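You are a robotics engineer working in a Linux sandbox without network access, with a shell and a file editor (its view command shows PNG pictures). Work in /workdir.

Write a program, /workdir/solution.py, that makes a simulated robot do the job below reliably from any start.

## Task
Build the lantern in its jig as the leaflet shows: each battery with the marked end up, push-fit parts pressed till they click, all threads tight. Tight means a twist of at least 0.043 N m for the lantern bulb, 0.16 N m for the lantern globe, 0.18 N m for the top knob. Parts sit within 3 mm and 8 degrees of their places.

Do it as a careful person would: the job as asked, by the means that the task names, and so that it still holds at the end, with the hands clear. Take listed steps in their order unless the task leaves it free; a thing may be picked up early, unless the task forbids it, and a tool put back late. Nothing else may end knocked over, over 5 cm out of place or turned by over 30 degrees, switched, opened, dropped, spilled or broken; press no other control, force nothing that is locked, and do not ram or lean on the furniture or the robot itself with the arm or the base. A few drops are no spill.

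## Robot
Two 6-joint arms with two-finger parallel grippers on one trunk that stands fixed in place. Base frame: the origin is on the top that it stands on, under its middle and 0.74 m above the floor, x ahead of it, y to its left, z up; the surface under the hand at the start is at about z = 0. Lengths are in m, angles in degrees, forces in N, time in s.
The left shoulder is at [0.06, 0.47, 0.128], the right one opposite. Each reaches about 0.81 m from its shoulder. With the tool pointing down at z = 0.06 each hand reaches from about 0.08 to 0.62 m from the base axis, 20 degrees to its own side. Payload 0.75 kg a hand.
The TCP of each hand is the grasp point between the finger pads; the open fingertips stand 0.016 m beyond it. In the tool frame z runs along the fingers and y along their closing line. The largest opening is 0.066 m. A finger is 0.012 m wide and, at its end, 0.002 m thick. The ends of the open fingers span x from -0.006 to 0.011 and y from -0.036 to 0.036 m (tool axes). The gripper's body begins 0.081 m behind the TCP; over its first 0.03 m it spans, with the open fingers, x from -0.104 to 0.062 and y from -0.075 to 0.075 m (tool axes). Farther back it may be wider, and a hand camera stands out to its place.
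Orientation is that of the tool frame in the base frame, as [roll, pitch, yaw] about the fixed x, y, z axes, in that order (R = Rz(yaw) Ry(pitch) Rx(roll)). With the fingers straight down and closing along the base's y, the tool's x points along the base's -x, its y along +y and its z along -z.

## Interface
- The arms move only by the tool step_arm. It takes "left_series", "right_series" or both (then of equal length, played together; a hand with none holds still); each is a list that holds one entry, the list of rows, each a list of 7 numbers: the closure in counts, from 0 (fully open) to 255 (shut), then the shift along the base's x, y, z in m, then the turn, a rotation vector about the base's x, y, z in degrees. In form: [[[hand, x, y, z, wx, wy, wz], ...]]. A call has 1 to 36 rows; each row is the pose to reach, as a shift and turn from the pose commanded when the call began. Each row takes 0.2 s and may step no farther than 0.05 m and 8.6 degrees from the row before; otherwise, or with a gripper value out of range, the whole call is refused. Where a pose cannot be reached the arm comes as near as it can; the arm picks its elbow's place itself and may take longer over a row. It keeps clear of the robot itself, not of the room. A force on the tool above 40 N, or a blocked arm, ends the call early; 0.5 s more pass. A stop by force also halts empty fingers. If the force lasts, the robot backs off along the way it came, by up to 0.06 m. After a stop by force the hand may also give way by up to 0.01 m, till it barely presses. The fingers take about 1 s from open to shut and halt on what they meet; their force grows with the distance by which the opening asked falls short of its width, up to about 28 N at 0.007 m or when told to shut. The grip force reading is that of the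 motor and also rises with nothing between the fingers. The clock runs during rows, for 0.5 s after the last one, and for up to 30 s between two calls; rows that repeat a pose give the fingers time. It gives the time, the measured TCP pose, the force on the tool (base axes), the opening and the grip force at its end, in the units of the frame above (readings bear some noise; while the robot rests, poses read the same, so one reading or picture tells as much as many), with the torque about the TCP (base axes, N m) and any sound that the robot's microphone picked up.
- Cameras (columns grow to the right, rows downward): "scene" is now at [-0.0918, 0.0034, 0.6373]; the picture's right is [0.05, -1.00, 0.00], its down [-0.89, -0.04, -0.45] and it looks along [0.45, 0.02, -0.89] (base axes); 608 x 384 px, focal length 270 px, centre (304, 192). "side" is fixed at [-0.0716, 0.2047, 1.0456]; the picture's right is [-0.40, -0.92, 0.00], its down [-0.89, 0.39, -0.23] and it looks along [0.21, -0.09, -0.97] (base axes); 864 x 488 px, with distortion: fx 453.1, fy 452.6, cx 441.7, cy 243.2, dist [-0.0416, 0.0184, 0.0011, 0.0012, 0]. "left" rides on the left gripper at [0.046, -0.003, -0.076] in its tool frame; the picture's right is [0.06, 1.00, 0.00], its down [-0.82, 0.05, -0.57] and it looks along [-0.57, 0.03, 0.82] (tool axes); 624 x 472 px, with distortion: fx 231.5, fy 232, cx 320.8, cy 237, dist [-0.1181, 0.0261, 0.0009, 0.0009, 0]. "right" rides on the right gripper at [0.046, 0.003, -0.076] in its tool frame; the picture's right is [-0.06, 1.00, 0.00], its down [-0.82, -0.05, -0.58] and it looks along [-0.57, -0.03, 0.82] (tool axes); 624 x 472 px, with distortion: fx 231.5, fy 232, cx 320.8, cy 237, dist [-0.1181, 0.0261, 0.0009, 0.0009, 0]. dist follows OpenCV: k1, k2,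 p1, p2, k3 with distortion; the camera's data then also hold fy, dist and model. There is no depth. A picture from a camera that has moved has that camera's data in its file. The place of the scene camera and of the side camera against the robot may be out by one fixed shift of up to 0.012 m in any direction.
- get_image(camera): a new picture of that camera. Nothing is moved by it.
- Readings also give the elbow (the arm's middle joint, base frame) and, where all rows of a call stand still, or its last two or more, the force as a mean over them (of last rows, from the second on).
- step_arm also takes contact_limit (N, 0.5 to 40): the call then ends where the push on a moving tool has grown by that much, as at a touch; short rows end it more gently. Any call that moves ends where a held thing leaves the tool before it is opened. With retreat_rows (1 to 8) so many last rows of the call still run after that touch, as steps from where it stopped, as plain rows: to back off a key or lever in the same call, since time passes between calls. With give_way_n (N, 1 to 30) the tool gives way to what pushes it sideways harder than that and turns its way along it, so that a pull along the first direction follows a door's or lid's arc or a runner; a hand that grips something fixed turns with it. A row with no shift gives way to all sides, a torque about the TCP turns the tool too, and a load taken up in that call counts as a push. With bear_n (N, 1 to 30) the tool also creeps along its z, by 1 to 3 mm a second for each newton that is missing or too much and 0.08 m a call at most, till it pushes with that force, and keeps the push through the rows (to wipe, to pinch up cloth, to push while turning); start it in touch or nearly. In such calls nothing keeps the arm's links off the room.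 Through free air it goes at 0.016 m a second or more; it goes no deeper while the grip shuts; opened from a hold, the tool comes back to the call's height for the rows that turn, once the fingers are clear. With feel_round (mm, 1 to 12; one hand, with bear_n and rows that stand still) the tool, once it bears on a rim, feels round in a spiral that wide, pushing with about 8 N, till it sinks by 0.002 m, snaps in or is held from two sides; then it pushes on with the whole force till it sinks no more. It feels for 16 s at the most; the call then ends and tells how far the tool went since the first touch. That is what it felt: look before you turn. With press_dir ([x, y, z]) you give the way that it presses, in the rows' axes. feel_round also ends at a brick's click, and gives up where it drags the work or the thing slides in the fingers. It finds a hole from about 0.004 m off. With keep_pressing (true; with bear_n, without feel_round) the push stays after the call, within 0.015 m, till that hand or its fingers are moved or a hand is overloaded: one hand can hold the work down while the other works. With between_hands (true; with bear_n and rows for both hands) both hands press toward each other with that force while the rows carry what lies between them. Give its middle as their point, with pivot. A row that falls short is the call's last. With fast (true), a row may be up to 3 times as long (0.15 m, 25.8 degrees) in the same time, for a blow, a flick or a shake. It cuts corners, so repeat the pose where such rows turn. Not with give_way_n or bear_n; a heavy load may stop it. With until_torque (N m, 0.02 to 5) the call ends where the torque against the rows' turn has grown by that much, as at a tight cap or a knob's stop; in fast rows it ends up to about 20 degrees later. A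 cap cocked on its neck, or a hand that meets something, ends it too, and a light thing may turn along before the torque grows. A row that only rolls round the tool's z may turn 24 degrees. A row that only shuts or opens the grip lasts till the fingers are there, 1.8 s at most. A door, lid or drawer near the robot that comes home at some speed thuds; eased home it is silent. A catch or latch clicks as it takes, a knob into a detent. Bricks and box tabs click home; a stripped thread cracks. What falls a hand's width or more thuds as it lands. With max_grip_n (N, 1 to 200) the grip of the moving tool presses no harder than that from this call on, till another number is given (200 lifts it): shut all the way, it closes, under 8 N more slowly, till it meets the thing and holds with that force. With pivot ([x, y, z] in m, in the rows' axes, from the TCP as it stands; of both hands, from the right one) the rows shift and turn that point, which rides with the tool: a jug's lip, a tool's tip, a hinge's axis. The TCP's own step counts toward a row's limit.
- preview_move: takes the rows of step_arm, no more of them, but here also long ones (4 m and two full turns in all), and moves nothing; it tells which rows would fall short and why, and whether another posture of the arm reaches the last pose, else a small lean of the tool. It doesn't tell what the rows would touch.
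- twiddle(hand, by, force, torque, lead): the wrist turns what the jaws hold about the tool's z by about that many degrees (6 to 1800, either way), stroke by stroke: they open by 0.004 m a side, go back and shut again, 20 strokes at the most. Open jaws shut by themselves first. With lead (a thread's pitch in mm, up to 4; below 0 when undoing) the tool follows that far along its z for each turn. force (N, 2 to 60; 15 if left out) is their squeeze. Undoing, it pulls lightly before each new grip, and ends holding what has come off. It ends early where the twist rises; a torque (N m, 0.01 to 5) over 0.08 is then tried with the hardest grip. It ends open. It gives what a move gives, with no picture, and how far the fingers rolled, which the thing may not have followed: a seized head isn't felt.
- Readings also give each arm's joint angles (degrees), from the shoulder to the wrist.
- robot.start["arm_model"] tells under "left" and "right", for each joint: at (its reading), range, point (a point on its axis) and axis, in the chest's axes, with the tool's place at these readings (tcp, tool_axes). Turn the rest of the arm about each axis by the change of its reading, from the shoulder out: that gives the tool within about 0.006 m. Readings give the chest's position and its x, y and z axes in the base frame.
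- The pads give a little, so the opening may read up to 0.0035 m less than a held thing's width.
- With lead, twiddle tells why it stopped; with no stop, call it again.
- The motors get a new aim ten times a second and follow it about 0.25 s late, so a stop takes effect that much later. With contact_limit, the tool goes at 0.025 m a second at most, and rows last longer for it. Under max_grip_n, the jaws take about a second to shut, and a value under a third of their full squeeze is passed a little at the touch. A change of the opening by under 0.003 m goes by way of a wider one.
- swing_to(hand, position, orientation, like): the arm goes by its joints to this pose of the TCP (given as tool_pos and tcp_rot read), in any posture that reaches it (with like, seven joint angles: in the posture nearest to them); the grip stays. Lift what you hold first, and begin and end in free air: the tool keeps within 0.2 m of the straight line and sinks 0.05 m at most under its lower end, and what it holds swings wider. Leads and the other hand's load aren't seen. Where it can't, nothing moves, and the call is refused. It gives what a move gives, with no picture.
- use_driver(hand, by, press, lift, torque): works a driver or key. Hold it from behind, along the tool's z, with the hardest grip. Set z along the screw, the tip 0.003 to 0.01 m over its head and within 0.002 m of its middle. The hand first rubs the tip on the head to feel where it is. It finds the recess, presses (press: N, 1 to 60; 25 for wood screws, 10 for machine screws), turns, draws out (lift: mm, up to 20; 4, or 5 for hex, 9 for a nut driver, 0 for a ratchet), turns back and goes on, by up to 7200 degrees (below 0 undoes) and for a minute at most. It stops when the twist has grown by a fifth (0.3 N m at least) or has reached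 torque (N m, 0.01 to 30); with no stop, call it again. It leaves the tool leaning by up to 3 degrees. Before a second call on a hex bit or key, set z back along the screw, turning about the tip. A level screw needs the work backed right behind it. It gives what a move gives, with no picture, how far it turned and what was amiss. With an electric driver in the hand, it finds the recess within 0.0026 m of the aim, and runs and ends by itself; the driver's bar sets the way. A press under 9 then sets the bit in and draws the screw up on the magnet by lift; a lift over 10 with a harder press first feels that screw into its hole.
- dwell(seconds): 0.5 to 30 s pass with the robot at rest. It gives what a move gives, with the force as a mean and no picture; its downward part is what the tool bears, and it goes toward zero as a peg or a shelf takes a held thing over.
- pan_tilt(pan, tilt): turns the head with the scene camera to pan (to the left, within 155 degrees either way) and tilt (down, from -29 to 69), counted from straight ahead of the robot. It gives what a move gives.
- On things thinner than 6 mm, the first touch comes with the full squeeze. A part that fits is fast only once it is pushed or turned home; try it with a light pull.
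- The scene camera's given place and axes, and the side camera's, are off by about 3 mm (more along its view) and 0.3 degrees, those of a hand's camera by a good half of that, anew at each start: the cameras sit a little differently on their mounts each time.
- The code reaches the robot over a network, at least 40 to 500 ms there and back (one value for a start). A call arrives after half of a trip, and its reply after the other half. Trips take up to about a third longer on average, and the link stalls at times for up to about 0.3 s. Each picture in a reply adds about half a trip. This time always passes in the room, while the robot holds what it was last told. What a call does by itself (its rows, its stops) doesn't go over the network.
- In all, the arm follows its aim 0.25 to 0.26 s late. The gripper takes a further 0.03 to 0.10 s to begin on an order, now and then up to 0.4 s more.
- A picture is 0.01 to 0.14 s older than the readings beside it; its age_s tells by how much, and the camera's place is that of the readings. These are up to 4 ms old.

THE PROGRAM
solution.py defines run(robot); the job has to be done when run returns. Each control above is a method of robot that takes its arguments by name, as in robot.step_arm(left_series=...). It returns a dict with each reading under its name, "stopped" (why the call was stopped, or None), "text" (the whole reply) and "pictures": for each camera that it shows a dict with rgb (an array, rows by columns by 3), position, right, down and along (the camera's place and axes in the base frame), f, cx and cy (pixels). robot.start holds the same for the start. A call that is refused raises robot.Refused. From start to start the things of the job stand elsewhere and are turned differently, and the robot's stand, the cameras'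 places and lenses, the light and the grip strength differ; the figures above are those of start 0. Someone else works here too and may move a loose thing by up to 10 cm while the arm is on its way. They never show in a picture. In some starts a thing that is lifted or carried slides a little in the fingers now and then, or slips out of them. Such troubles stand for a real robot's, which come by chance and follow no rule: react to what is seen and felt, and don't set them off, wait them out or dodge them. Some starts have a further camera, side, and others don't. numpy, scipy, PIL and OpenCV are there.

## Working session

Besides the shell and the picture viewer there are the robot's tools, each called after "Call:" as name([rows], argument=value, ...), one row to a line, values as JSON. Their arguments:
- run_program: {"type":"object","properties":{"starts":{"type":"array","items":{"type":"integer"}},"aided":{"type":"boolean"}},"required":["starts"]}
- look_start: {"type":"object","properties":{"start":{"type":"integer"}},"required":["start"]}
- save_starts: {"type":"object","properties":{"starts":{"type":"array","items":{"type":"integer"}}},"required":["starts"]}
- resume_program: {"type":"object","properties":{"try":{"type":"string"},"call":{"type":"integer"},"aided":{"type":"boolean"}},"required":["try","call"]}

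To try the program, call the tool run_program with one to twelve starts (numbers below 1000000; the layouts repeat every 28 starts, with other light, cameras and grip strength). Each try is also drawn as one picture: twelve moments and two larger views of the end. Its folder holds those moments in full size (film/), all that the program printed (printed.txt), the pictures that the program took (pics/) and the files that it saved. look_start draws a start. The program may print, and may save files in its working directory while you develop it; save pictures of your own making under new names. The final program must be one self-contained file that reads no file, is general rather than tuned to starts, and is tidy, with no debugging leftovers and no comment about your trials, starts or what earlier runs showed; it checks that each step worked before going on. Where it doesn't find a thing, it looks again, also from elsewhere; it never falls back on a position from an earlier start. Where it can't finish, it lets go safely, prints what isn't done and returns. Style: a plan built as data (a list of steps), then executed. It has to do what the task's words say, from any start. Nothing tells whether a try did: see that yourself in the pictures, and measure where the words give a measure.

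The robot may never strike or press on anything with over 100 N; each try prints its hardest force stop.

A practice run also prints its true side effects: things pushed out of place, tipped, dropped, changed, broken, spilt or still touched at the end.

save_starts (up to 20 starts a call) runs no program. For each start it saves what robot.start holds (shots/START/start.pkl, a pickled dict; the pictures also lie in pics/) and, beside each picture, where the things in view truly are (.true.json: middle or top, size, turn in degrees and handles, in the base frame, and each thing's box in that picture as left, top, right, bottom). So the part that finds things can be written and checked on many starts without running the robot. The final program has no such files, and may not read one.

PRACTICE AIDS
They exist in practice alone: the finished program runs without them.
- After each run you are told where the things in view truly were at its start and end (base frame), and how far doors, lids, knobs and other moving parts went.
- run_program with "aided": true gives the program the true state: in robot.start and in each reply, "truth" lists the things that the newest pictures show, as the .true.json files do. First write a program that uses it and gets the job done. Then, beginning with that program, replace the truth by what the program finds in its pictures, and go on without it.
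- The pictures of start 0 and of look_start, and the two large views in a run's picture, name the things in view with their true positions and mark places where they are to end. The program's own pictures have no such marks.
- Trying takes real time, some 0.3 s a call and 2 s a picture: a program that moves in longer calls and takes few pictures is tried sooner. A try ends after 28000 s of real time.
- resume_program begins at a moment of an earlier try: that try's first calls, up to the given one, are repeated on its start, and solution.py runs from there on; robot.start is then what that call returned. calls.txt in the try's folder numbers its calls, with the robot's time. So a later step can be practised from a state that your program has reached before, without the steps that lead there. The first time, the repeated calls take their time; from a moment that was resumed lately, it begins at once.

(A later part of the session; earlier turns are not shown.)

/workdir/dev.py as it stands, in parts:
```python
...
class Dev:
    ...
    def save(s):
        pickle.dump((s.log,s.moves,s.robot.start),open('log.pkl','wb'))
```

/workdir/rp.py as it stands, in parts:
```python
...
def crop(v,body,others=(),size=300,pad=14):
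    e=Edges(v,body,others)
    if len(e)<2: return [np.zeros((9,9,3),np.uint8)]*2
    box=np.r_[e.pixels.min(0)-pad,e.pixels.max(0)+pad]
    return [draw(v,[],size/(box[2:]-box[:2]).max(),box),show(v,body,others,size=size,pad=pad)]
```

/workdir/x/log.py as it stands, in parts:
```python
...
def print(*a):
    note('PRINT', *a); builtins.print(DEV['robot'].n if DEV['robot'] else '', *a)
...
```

View /workdir/runs/048_start1125/film.png

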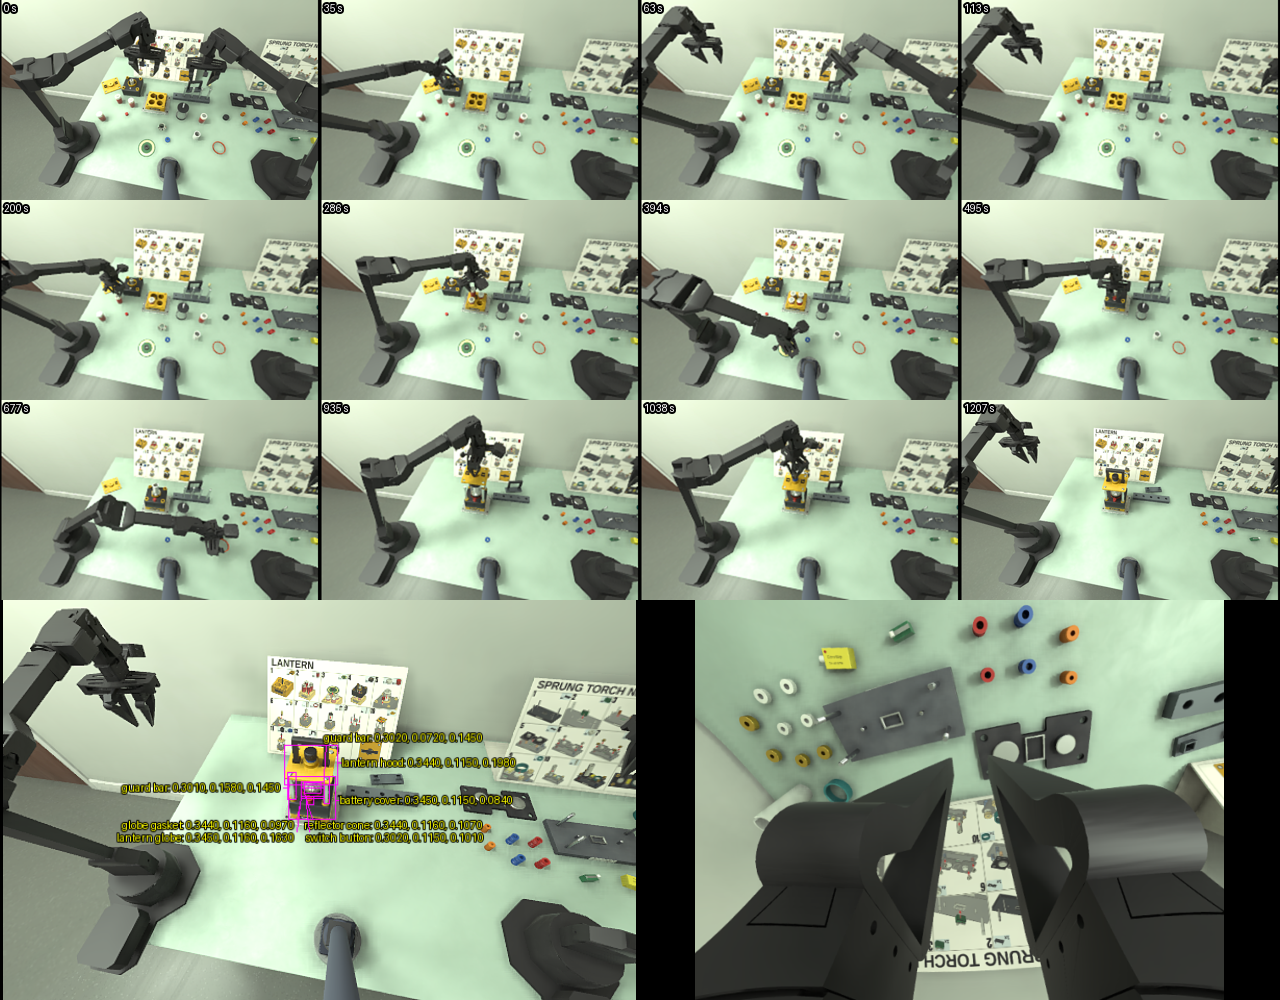

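```bash
cd /workdir && python3 - <<'E'
from PIL import Image, ImageDraw
import glob
r='runs/048_start1125/pics/'
names=['360_left','414_left','429_left','460_left','494_left','548_left']
S=Image.new('RGB',(624*3,472*2))
for i,n in enumerate(names):
    im=Image.open(r+n+'.png').convert('RGB'); ImageDraw.Draw(im).text((5,5),n,fill='red'); S.paste(im,(624*(i%3),472*(i//3)))
S.resize((1560,787)).save('v/a.png')
runs=sorted(glob.glob('runs/048_*'))
S=Image.new('RGB',(320*5,400*2))
for i,r in enumerate(runs):
    im=Image.open(sorted(glob.glob(r+'/film/11_*'))[0]).convert('RGB')
    c=im.crop((240,100,400,300)).resize((320,400),Image.LANCZOS); ImageDraw.Draw(c).text((5,5),r[-4:],fill='red'); S.paste(c,(320*(i%5),400*(i//5)))
S.save('v/b.png')
E
sed -n 1,5p runs/048_start1125/calls.txt; sed -n 120,215p runs/048_start1125/calls.txt | cut -c1-110 | grep -n -i "image" 
```

```text
1 0.2 s get_image
2 4.8 s step_arm
3 7.3 s step_arm
4 7.4 s get_image
5 11.0 s step_arm
2:121 278.1 s get_image
5:124 283.7 s get_image
18:137 297.0 s get_image
20:139 302.1 s get_image
22:141 313.8 s get_image
34:153 326.4 s get_image
36:155 333.6 s get_image
46:165 344.2 s get_image
48:167 351.6 s get_image
58:177 362.2 s get_image
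62:181 370.2 s get_image
75:194 382.8 s get_image
77:196 387.6 s get_image
85:204 396.4 s get_image
88:207 401.0 s get_image
```

View /workdir/v/a.png

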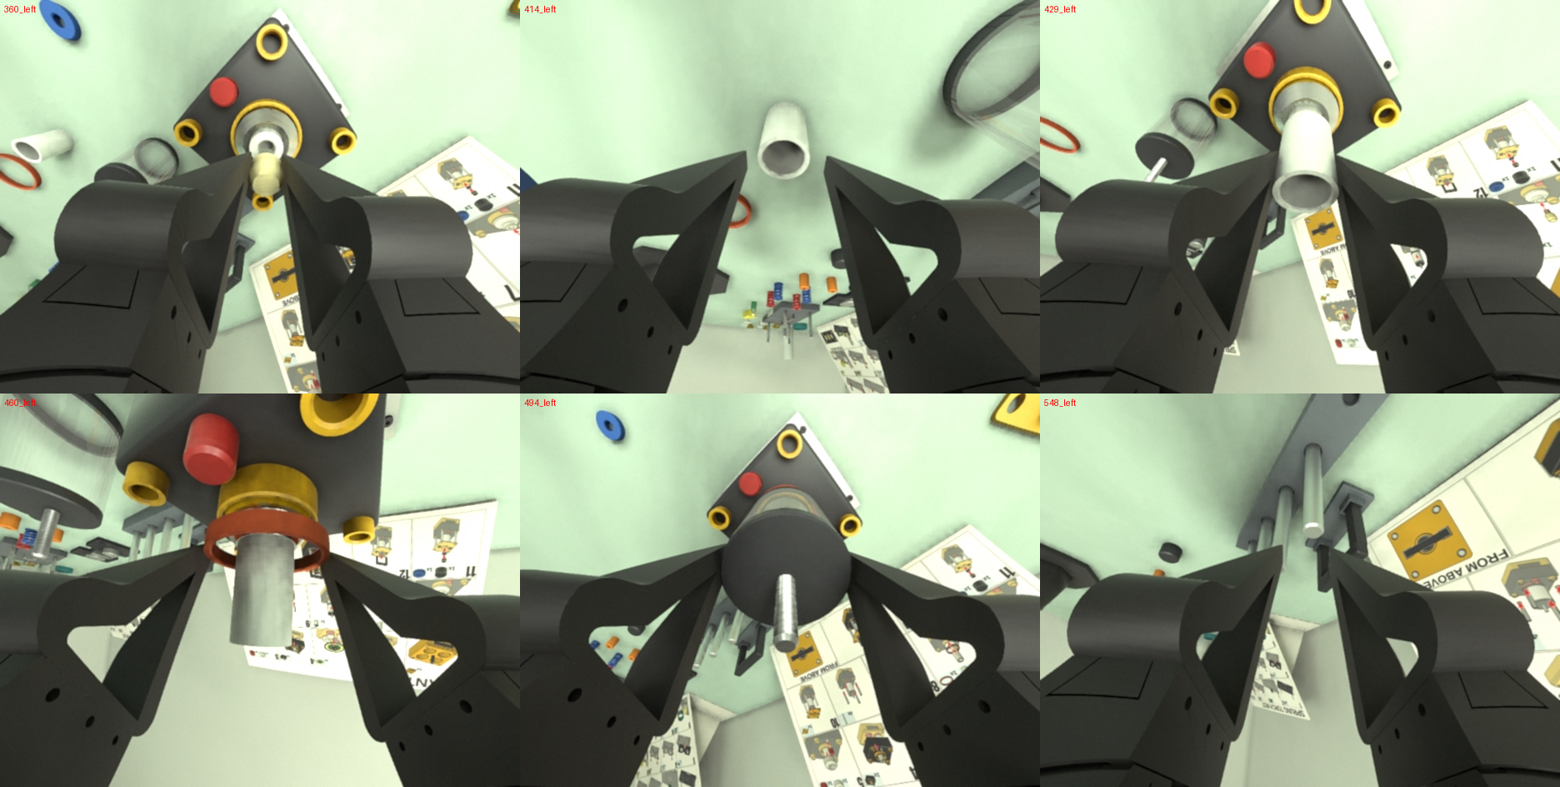

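View /workdir/v/b.png

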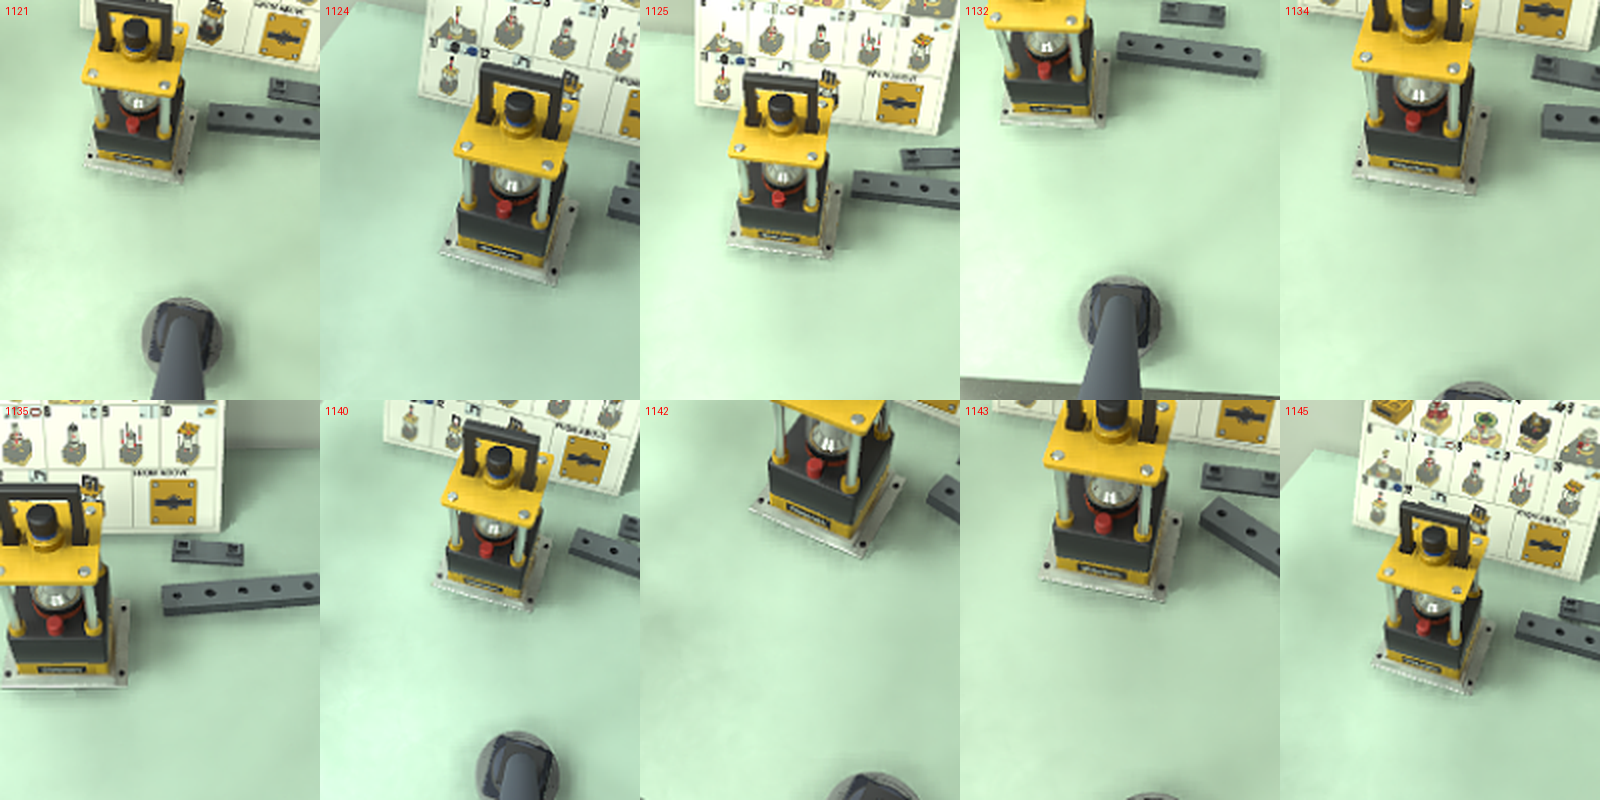

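```bash
cd /workdir && python3 - <<'E'
from PIL import Image, ImageDraw
import glob, numpy as np
runs=sorted(glob.glob('runs/048_*'))
S=Image.new('RGB',(320*5,400*2))
cs={'1121':(307,135),'1124':(338,180),'1125':(312,175),'1132':(285,108),'1134':(310,135),'1135':(265,185),'1140':(327,153),'1142':(335,105),'1143':(315,135),'1145':(317,193)}
for i,r in enumerate(runs):
    im=Image.open(sorted(glob.glob(r+'/film/11_*'))[0]).convert('RGB')
    x,y=cs[r[-4:]]
    c=im.crop((x-56,y-75,x+56,y+65)).resize((320,400),Image.LANCZOS); ImageDraw.Draw(c).text((5,5),r[-4:],fill='red'); S.paste(c,(320*(i%5),400*(i//5)))
S.save('v/b.png')
r='runs/048_start1125/'
names=['pics/423_left','pics/425_left','pics/429_left','pics/440_left','film/07_495s','film/08_677s']
S=Image.new('RGB',(640*3,472*2))
for i,n in enumerate(names):
    im=Image.open(r+n+'.png').convert('RGB'); ImageDraw.Draw(im).text((5,5),n,fill='red'); S.paste(im,(640*(i%3),472*(i//3)))
S.resize((1600,787)).save('v/a.png')
E
cat src/z_run.py | head -80; grep -n "def check_batt\|def polar\|plus" src/*.py | head -40
```

```text
# ---------------------------------------------------------------- the job

PLAN = [
    Step('battery', (-23, 23, 9.9), entry=36, leeway=27),
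    Step('battery', (23, -23, 9.9), entry=36, leeway=27),
    Step('battery', (23, 23, 71.3), entry=36, leeway=27, over=True),
    Step('battery', (-23, -23, 71.3), entry=36, leeway=27, over=True),
    Step('disc', (0, 0, 70.8), entry=11.5, leeway=6),
    Step('cover', (0, 0, 38.5), entry=9, clear=50, snaps=True, bulky=True),
    Step('cone', (0, 0, 92.9), entry=29, drop=6, leeway=16),
    Step('button', (-43.3, 0, 92.9), entry=9, clear=15),
    Step('bulb', (0, 0, 117), entry=11),
    Step('tube', (0, 0, 119.7), entry=8, clear=36),
    Step('gasket', (0, 0, 92.9), entry=14.5, clear=78, leeway=11),
    Step('globe', (0, 0, 100.5), entry=8, clear=70, bulky=True),
    *[Step('bar', (x, y, 92.9), entry=9.6, snaps=True) for x, y in POSTS],
    Step('hood', (0, 0, 189), entry=36),
    Step('washer', (0, 0, 207), entry=18, leeway=11),
    Step('knob', (0, 0, 215), entry=10),
    Step('handle', (0, 0, 195), entry=9, clear=40, snaps=True)]
ON_THE_TABLE = ['rack', 'stand', 'leaflet'] + [step.kind for step in PLAN if step.kind not in ('bar', 'handle')]


def run(robot):
    fitter, to_do = Fitter(Scout(Cell(robot))), list(PLAN)
    try:
        fitter.scout.begin(ON_THE_TABLE)
        while to_do:
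            if to_do[0].bulky:
                fitter.make_room(to_do)
            fitter.carry_out(to_do[0])
            to_do.pop(0)
    except (Trouble, Failure) as trouble:
        print(f'Stopped: {trouble}.')
    fitter.stand_clear()
    print('Not fitted: ' + ', '.join(step.kind for step in to_do) if to_do else 'The lantern is built.')
```

View /workdir/v/a.png

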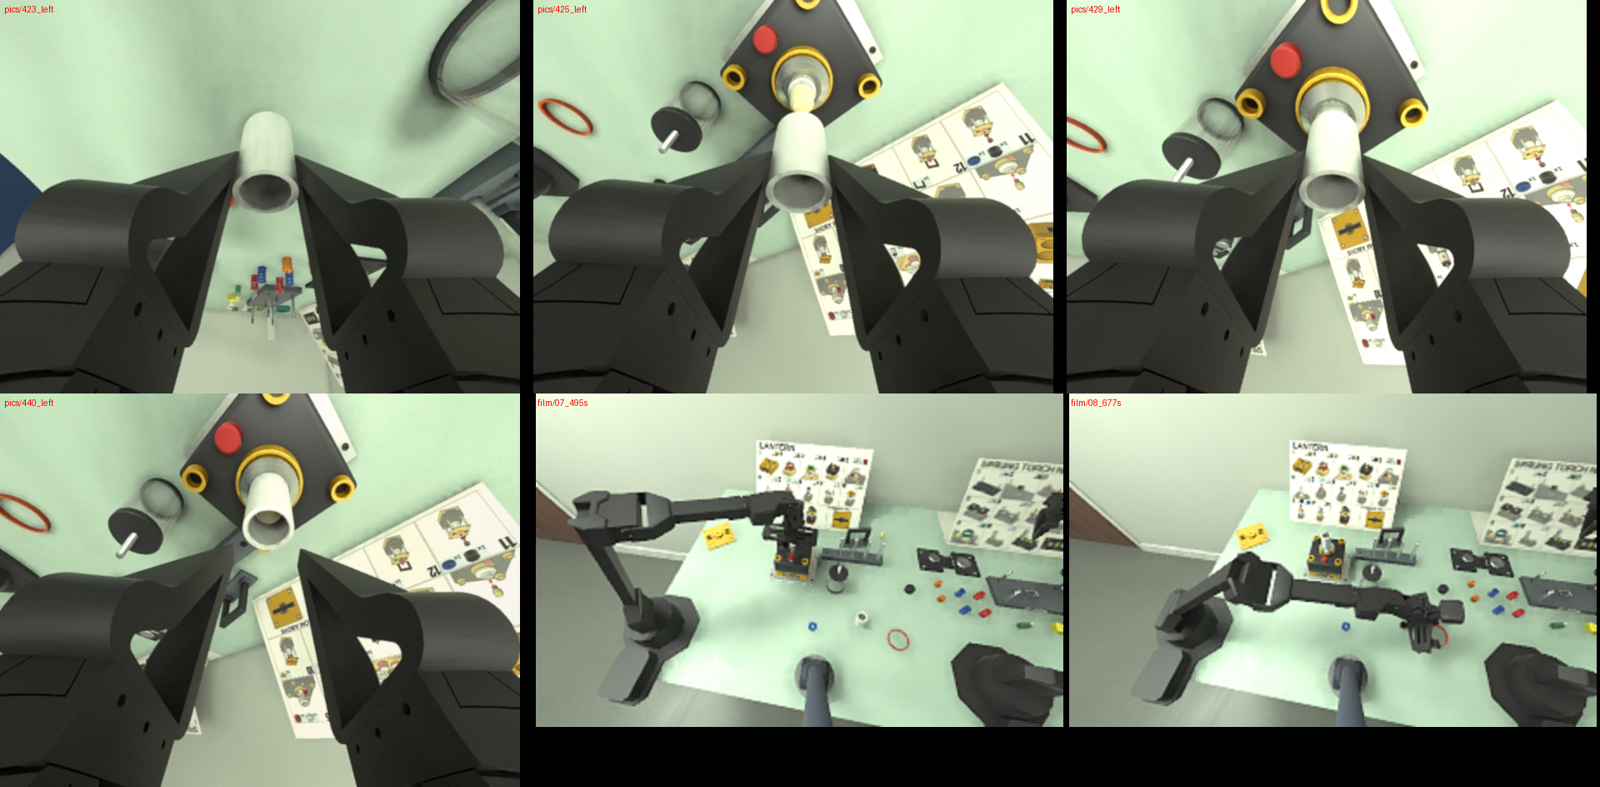

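View /workdir/v/b.png

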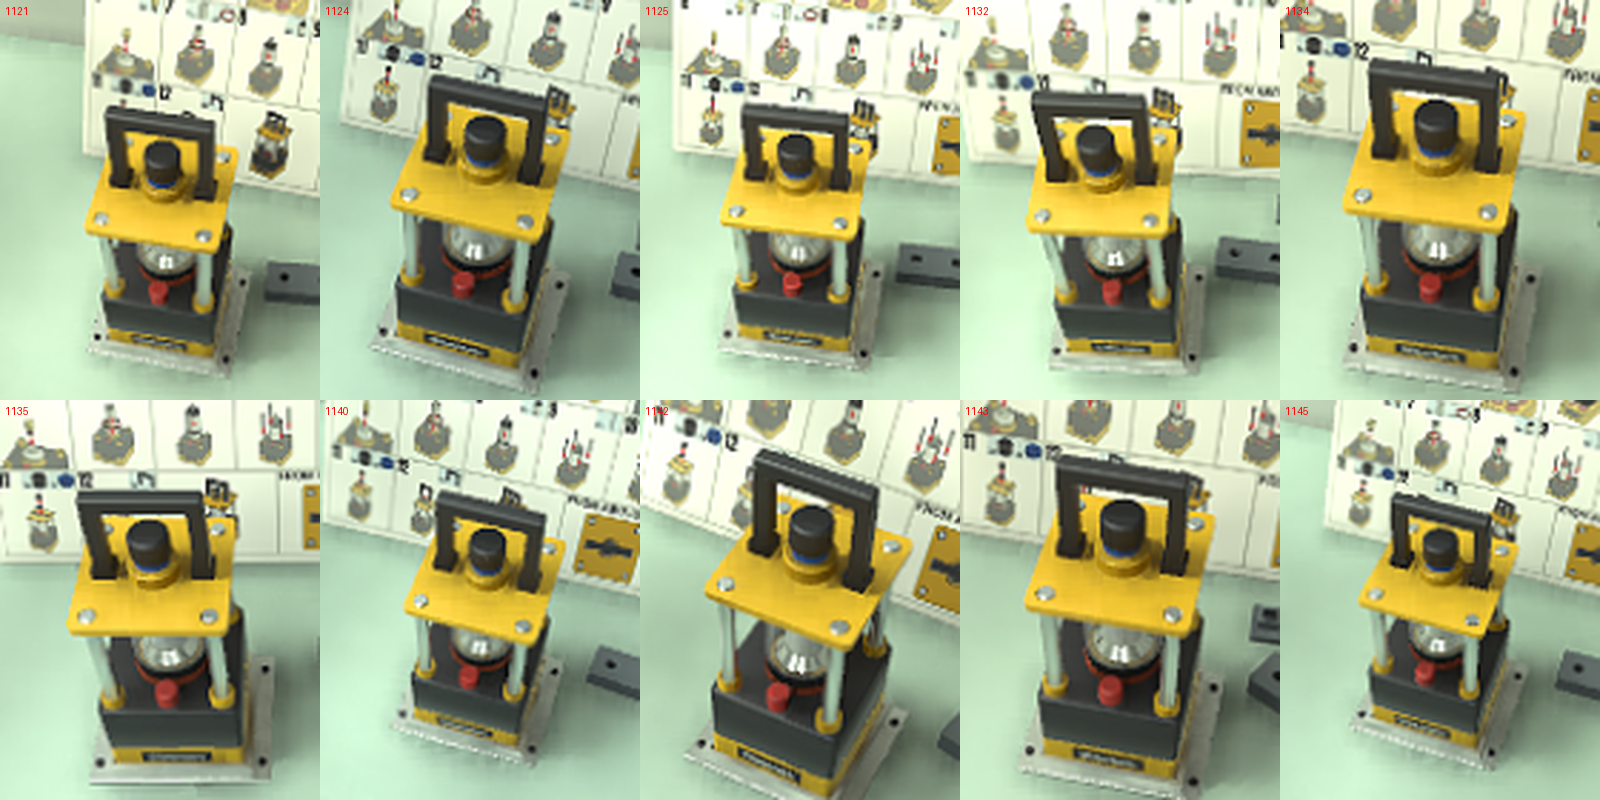

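```bash
cd /workdir && cat > polar.py <<'E'
import sys, glob, json, numpy as np, cv2
from PIL import Image, ImageDraw
runs=sorted(glob.glob('runs/%s_*'%sys.argv[1]))
tiles=[]
for r in runs:
    fs=sorted(glob.glob(r+'/pics/*_left.png'))
    g=[]
    for f in fs:
        h=cv2.cvtColor(cv2.imread(f),cv2.COLOR_BGR2HSV)[100:330,220:420]
        green=((h[...,0]>45)&(h[...,0]<85)&(h[...,1]>110)&(h[...,2]>50)).sum()
        H=cv2.cvtColor(cv2.imread(f),cv2.COLOR_BGR2HSV)
        yel=((H[...,0]>15)&(H[...,0]<32)&(H[...,1]>150)&(H[...,2]>110))
        g.append((green,yel[:260,150:480].sum()))
    g=np.array(g)
    k=[i for i in range(len(fs)) if g[i,0]>500 and g[i,1]>1500]
    print(r,[fs[i][-12:-9] for i in k])
    j=k[0]-1
    while not(g[j,1]>2500 and g[j,0]<300): j-=1
    tiles.append((r[-4:],fs[j],fs[k[0]]))
n=len(tiles); cols=5 if n<=10 else 6
S=Image.new('RGB',(300*cols,250*4))
for i,(nm,a,b) in enumerate(tiles):
    for q,f in enumerate((a,b)):
        im=Image.open(f).convert('RGB').crop((140,0,500,300)).resize((300,250),Image.LANCZOS)
        ImageDraw.Draw(im).text((3,3),nm+' '+f[-12:-9],fill='red'); S.paste(im,(300*(i%cols),250*(2*(i//cols)+q)))
S.save('v/a.png')
E
python3 polar.py 048
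```

```text
runs/048_start1121 ['303', '313']
runs/048_start1124 ['298', '311']
runs/048_start1125 ['238', '247']
runs/048_start1132 ['271', '279', '303']
runs/048_start1134 ['250', '258']
runs/048_start1135 ['249', '259']
runs/048_start1140 []Traceback (most recent call last):
  File "/workdir/polar.py", line 17, in <module>
    j=k[0]-1
      ~^^^
IndexError: list index out of range
```

View /workdir/v/a.png

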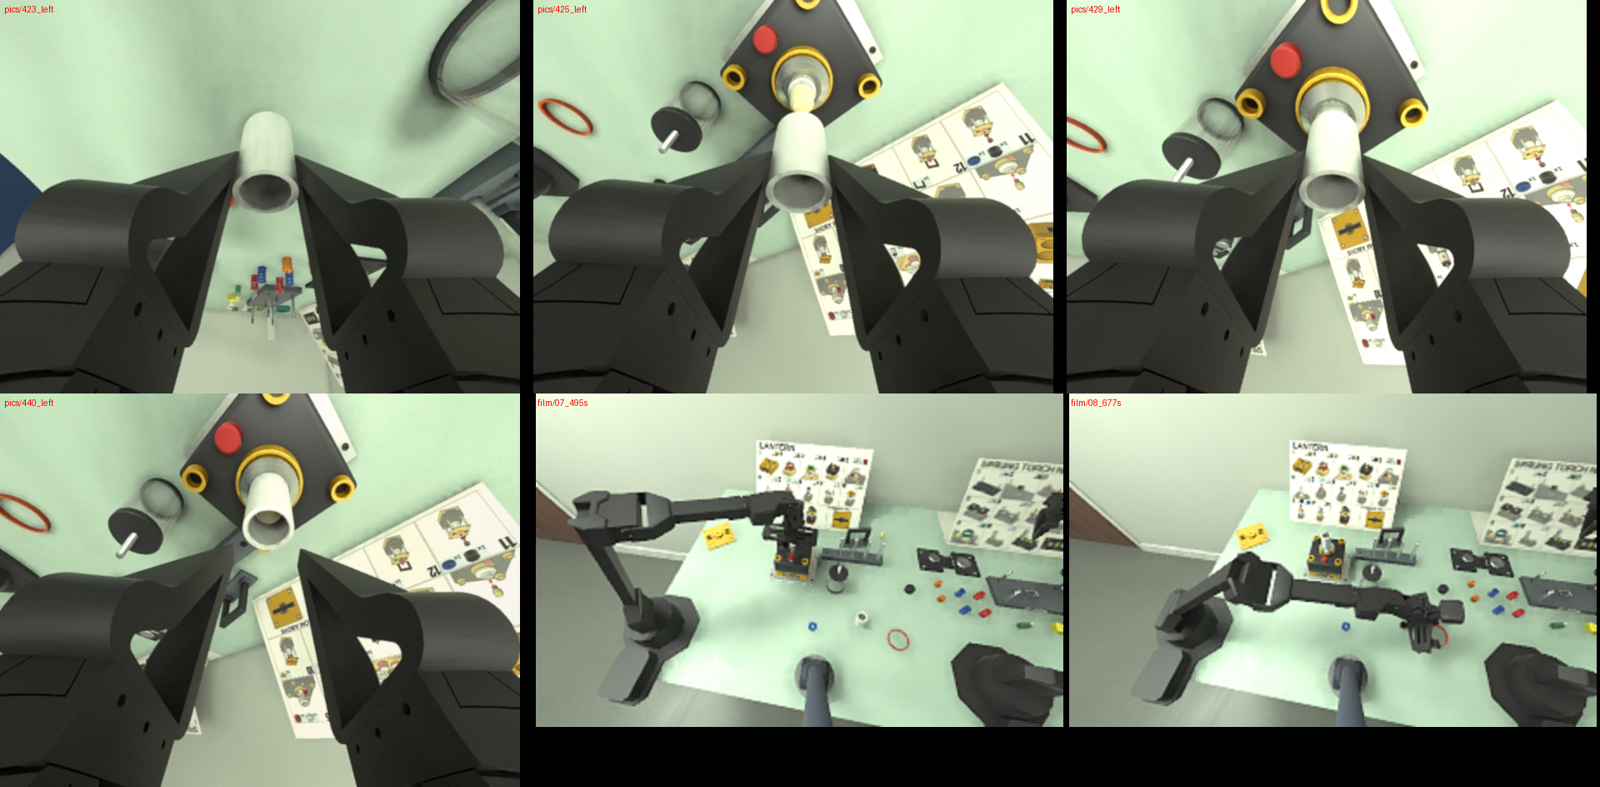

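```bash
cd /workdir && sed -i 's/green=((h\[...,0\]>45)&(h\[...,0\]<85)&(h\[...,1\]>110)/green=((h[...,0]>38)\&(h[...,0]<85)\&(h[...,1]>90)/; s/k=\[i for i in range(len(fs)) if g\[i,0\]>500 and g\[i,1\]>1500\]/k=[i for i in range(len(fs)) if g[i,0]>500 and g[i,1]>1000 and i>25]/; s/g\[j,1\]>2500 and g\[j,0\]<300/g[j,1]>1500 and g[j,0]<300/' polar.py && python3 polar.py 048
```

```text
runs/048_start1121 ['303', '313']
runs/048_start1124 ['298', '311']
runs/048_start1125 ['238', '247']
runs/048_start1132 ['271', '279', '303']
runs/048_start1134 ['250', '258']
runs/048_start1135 ['249', '259']
runs/048_start1140 []Traceback (most recent call last):
  File "/workdir/polar.py", line 17, in <module>
    j=k[0]-1
      ~^^^
IndexError: list index out of range
```

View /workdir/v/a.png

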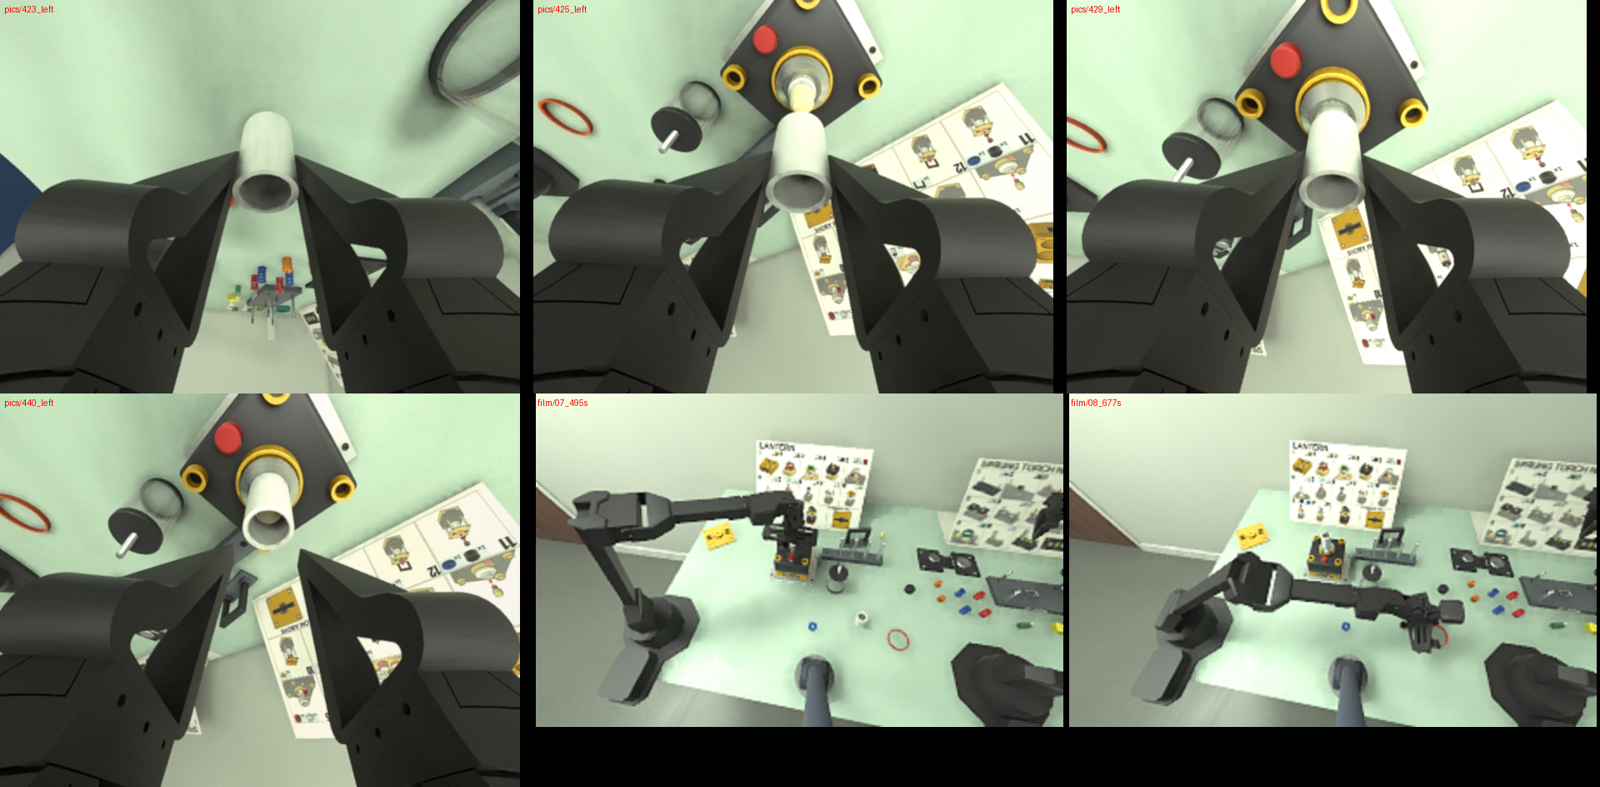

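```bash
cd /workdir && cat > polar.py <<'E'
import sys, glob, json, numpy as np, cv2
from PIL import Image, ImageDraw
runs=sorted(glob.glob('runs/%s_*'%sys.argv[1]))
tiles=[]
for r in runs:
    fs=sorted(glob.glob(r+'/pics/*_left.png'))
    g=[]
    for f in fs:
        H=cv2.cvtColor(cv2.imread(f),cv2.COLOR_BGR2HSV); h=H[100:330,220:420]
        green=((h[...,0]>38)&(h[...,0]<85)&(h[...,1]>100)&(h[...,2]>50)).sum()
        yel=((H[...,0]>12)&(H[...,0]<34)&(H[...,1]>130)&(H[...,2]>90))
        g.append((green,yel[:260,150:480].sum()))
    g=np.array(g)
    k=[i for i in range(len(fs)) if g[i,0]>500 and i>25]
    if not k: print(r,'no disc',g[25:60].tolist()); continue
    j=k[0]-1
    while j>0 and not(g[j,1]>1500 and g[j,0]<300): j-=1
    print(r,[fs[i][-12:-9] for i in k],fs[j][-12:-9])
    tiles.append((r[-4:],fs[j]))
n=len(tiles); cols=4
S=Image.new('RGB',(400*cols,340*((n+cols-1)//cols)))
for i,(nm,f) in enumerate(tiles):
    im=Image.open(f).convert('RGB').crop((140,0,500,306)).resize((400,340),Image.LANCZOS)
    ImageDraw.Draw(im).text((3,3),nm+' '+f[-12:-9],fill='red'); S.paste(im,(400*(i%cols),340*(i//cols)))
S.save('v/a.png')
E
python3 polar.py 048
```

```text
runs/048_start1121 ['292', '300', '303', '313'] 289
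runs/048_start1124 ['284', '295', '298', '311'] 282
runs/048_start1125 ['226', '235', '238', '247'] 224
runs/048_start1132 ['259', '267', '271', '279', '303'] 183
runs/048_start1134 ['236', '246', '250', '258'] 234
runs/048_start1135 ['237', '243', '249', '259'] 235
runs/048_start1140 ['241', '248', '252', '263'] 239
runs/048_start1142 ['267', '276', '279', '289'] 208
runs/048_start1143 ['235', '242', '245', '258'] 232
runs/048_start1145 ['226', '233', '237', '248'] 224
```

View /workdir/v/a.png

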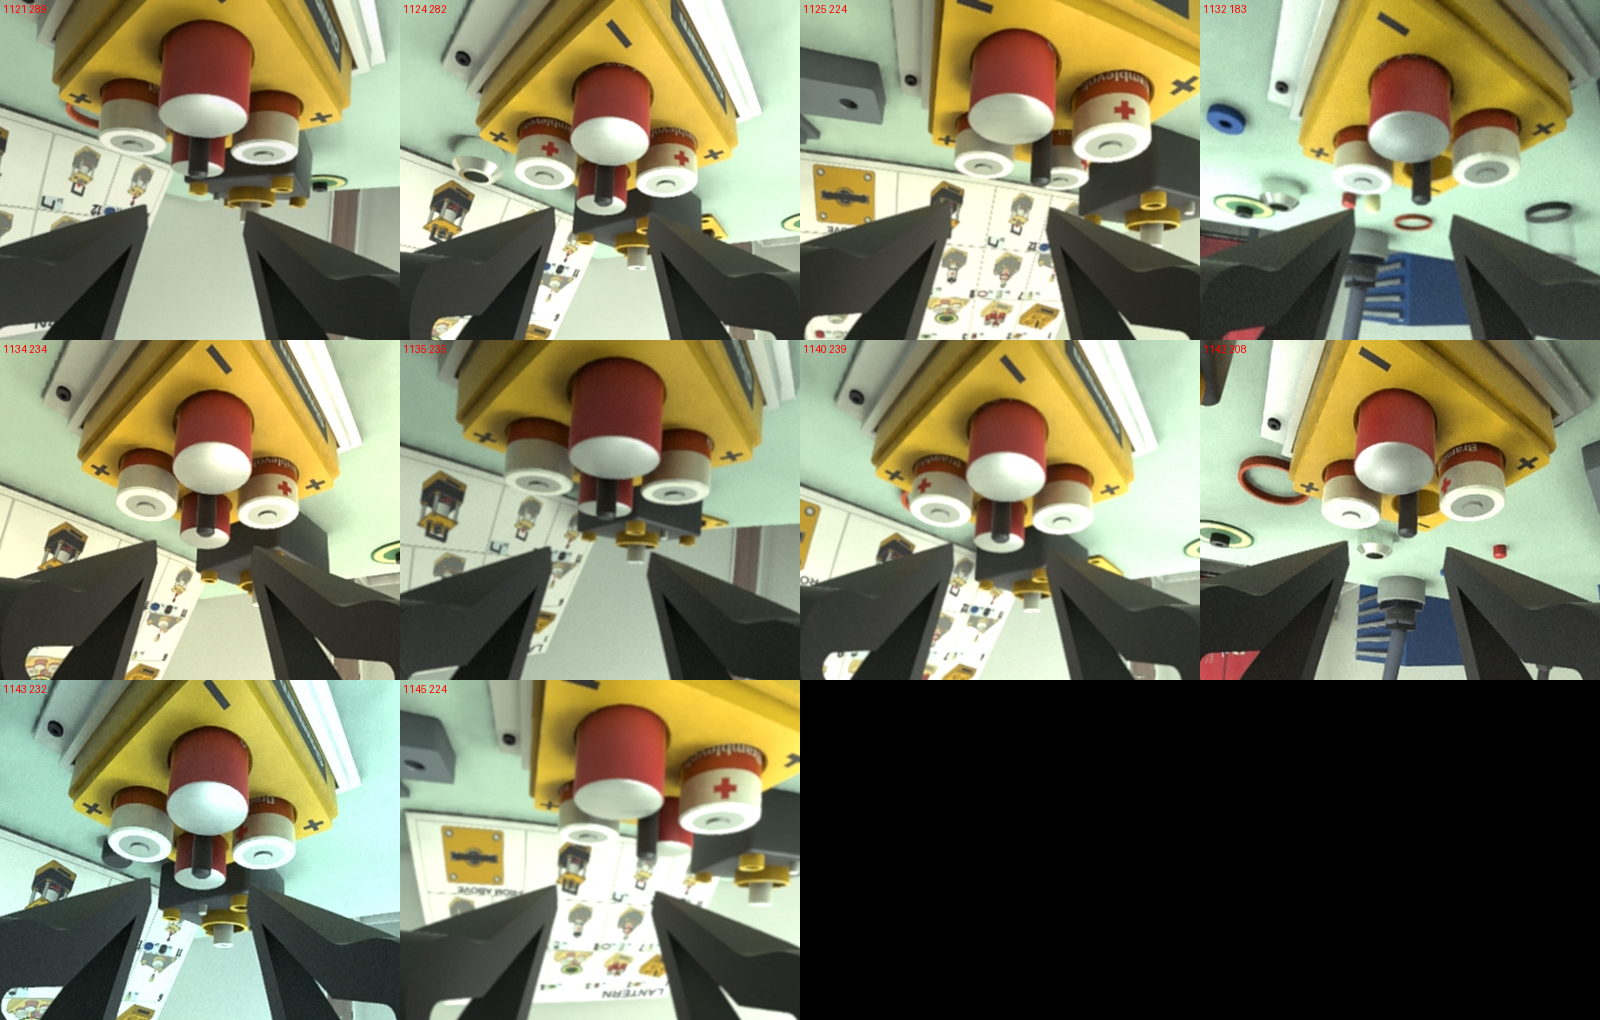

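```bash
cd /workdir && python3 - <<'E'
from PIL import Image, ImageDraw
import glob
def near(r,lo,hi): return [f for f in sorted(glob.glob(f'runs/048_start{r}/pics/*.png')) if lo<=int(f.split('/')[-1][:3])<=hi]
fs=near(1125,160,238); print([f.split('/')[-1] for f in fs])
print([f.split('/')[-1] for f in near(1132,183,271)]); print([f.split('/')[-1] for f in near(1142,208,279)])
sel=[f for f in fs if f.split('/')[-1][:3] in('165','167','180','206','210','224','238')]
S=Image.new('RGB',(400*4,340*2))
for i,f in enumerate(sel):
    im=Image.open(f).convert('RGB').crop((170,20,470,275)).resize((400,340),Image.LANCZOS)
    ImageDraw.Draw(im).text((3,3),f[-25:],fill='red'); S.paste(im,(400*(i%4),340*(i//4)))
S.paste(Image.open('runs/048_start1125/pics/224_left.png').convert('RGB').crop((320,100,440,202)).resize((400,340),Image.LANCZOS),(1200,340))
S.save('v/a.png')
E
```

```text
['162_left.png', '165_left.png', '167_left.png', '180_left.png', '182_left.png', '193_left.png', '195_left.png', '206_left.png', '210_left.png', '224_left.png', '226_left.png', '235_left.png', '238_left.png']
['183_left.png', '186_left.png', '195_left.png', '197_left.png', '208_left.png', '213_right.png', '220_right.png', '228_right.png', '235_right.png', '242_right.png', '256_right.png', '259_left.png', '267_left.png', '271_left.png']
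['208_left.png', '211_left.png', '219_left.png', '221_left.png', '228_left.png', '232_right.png', '241_right.png', '249_right.png', '264_right.png', '267_left.png', '276_left.png', '279_left.png']
```

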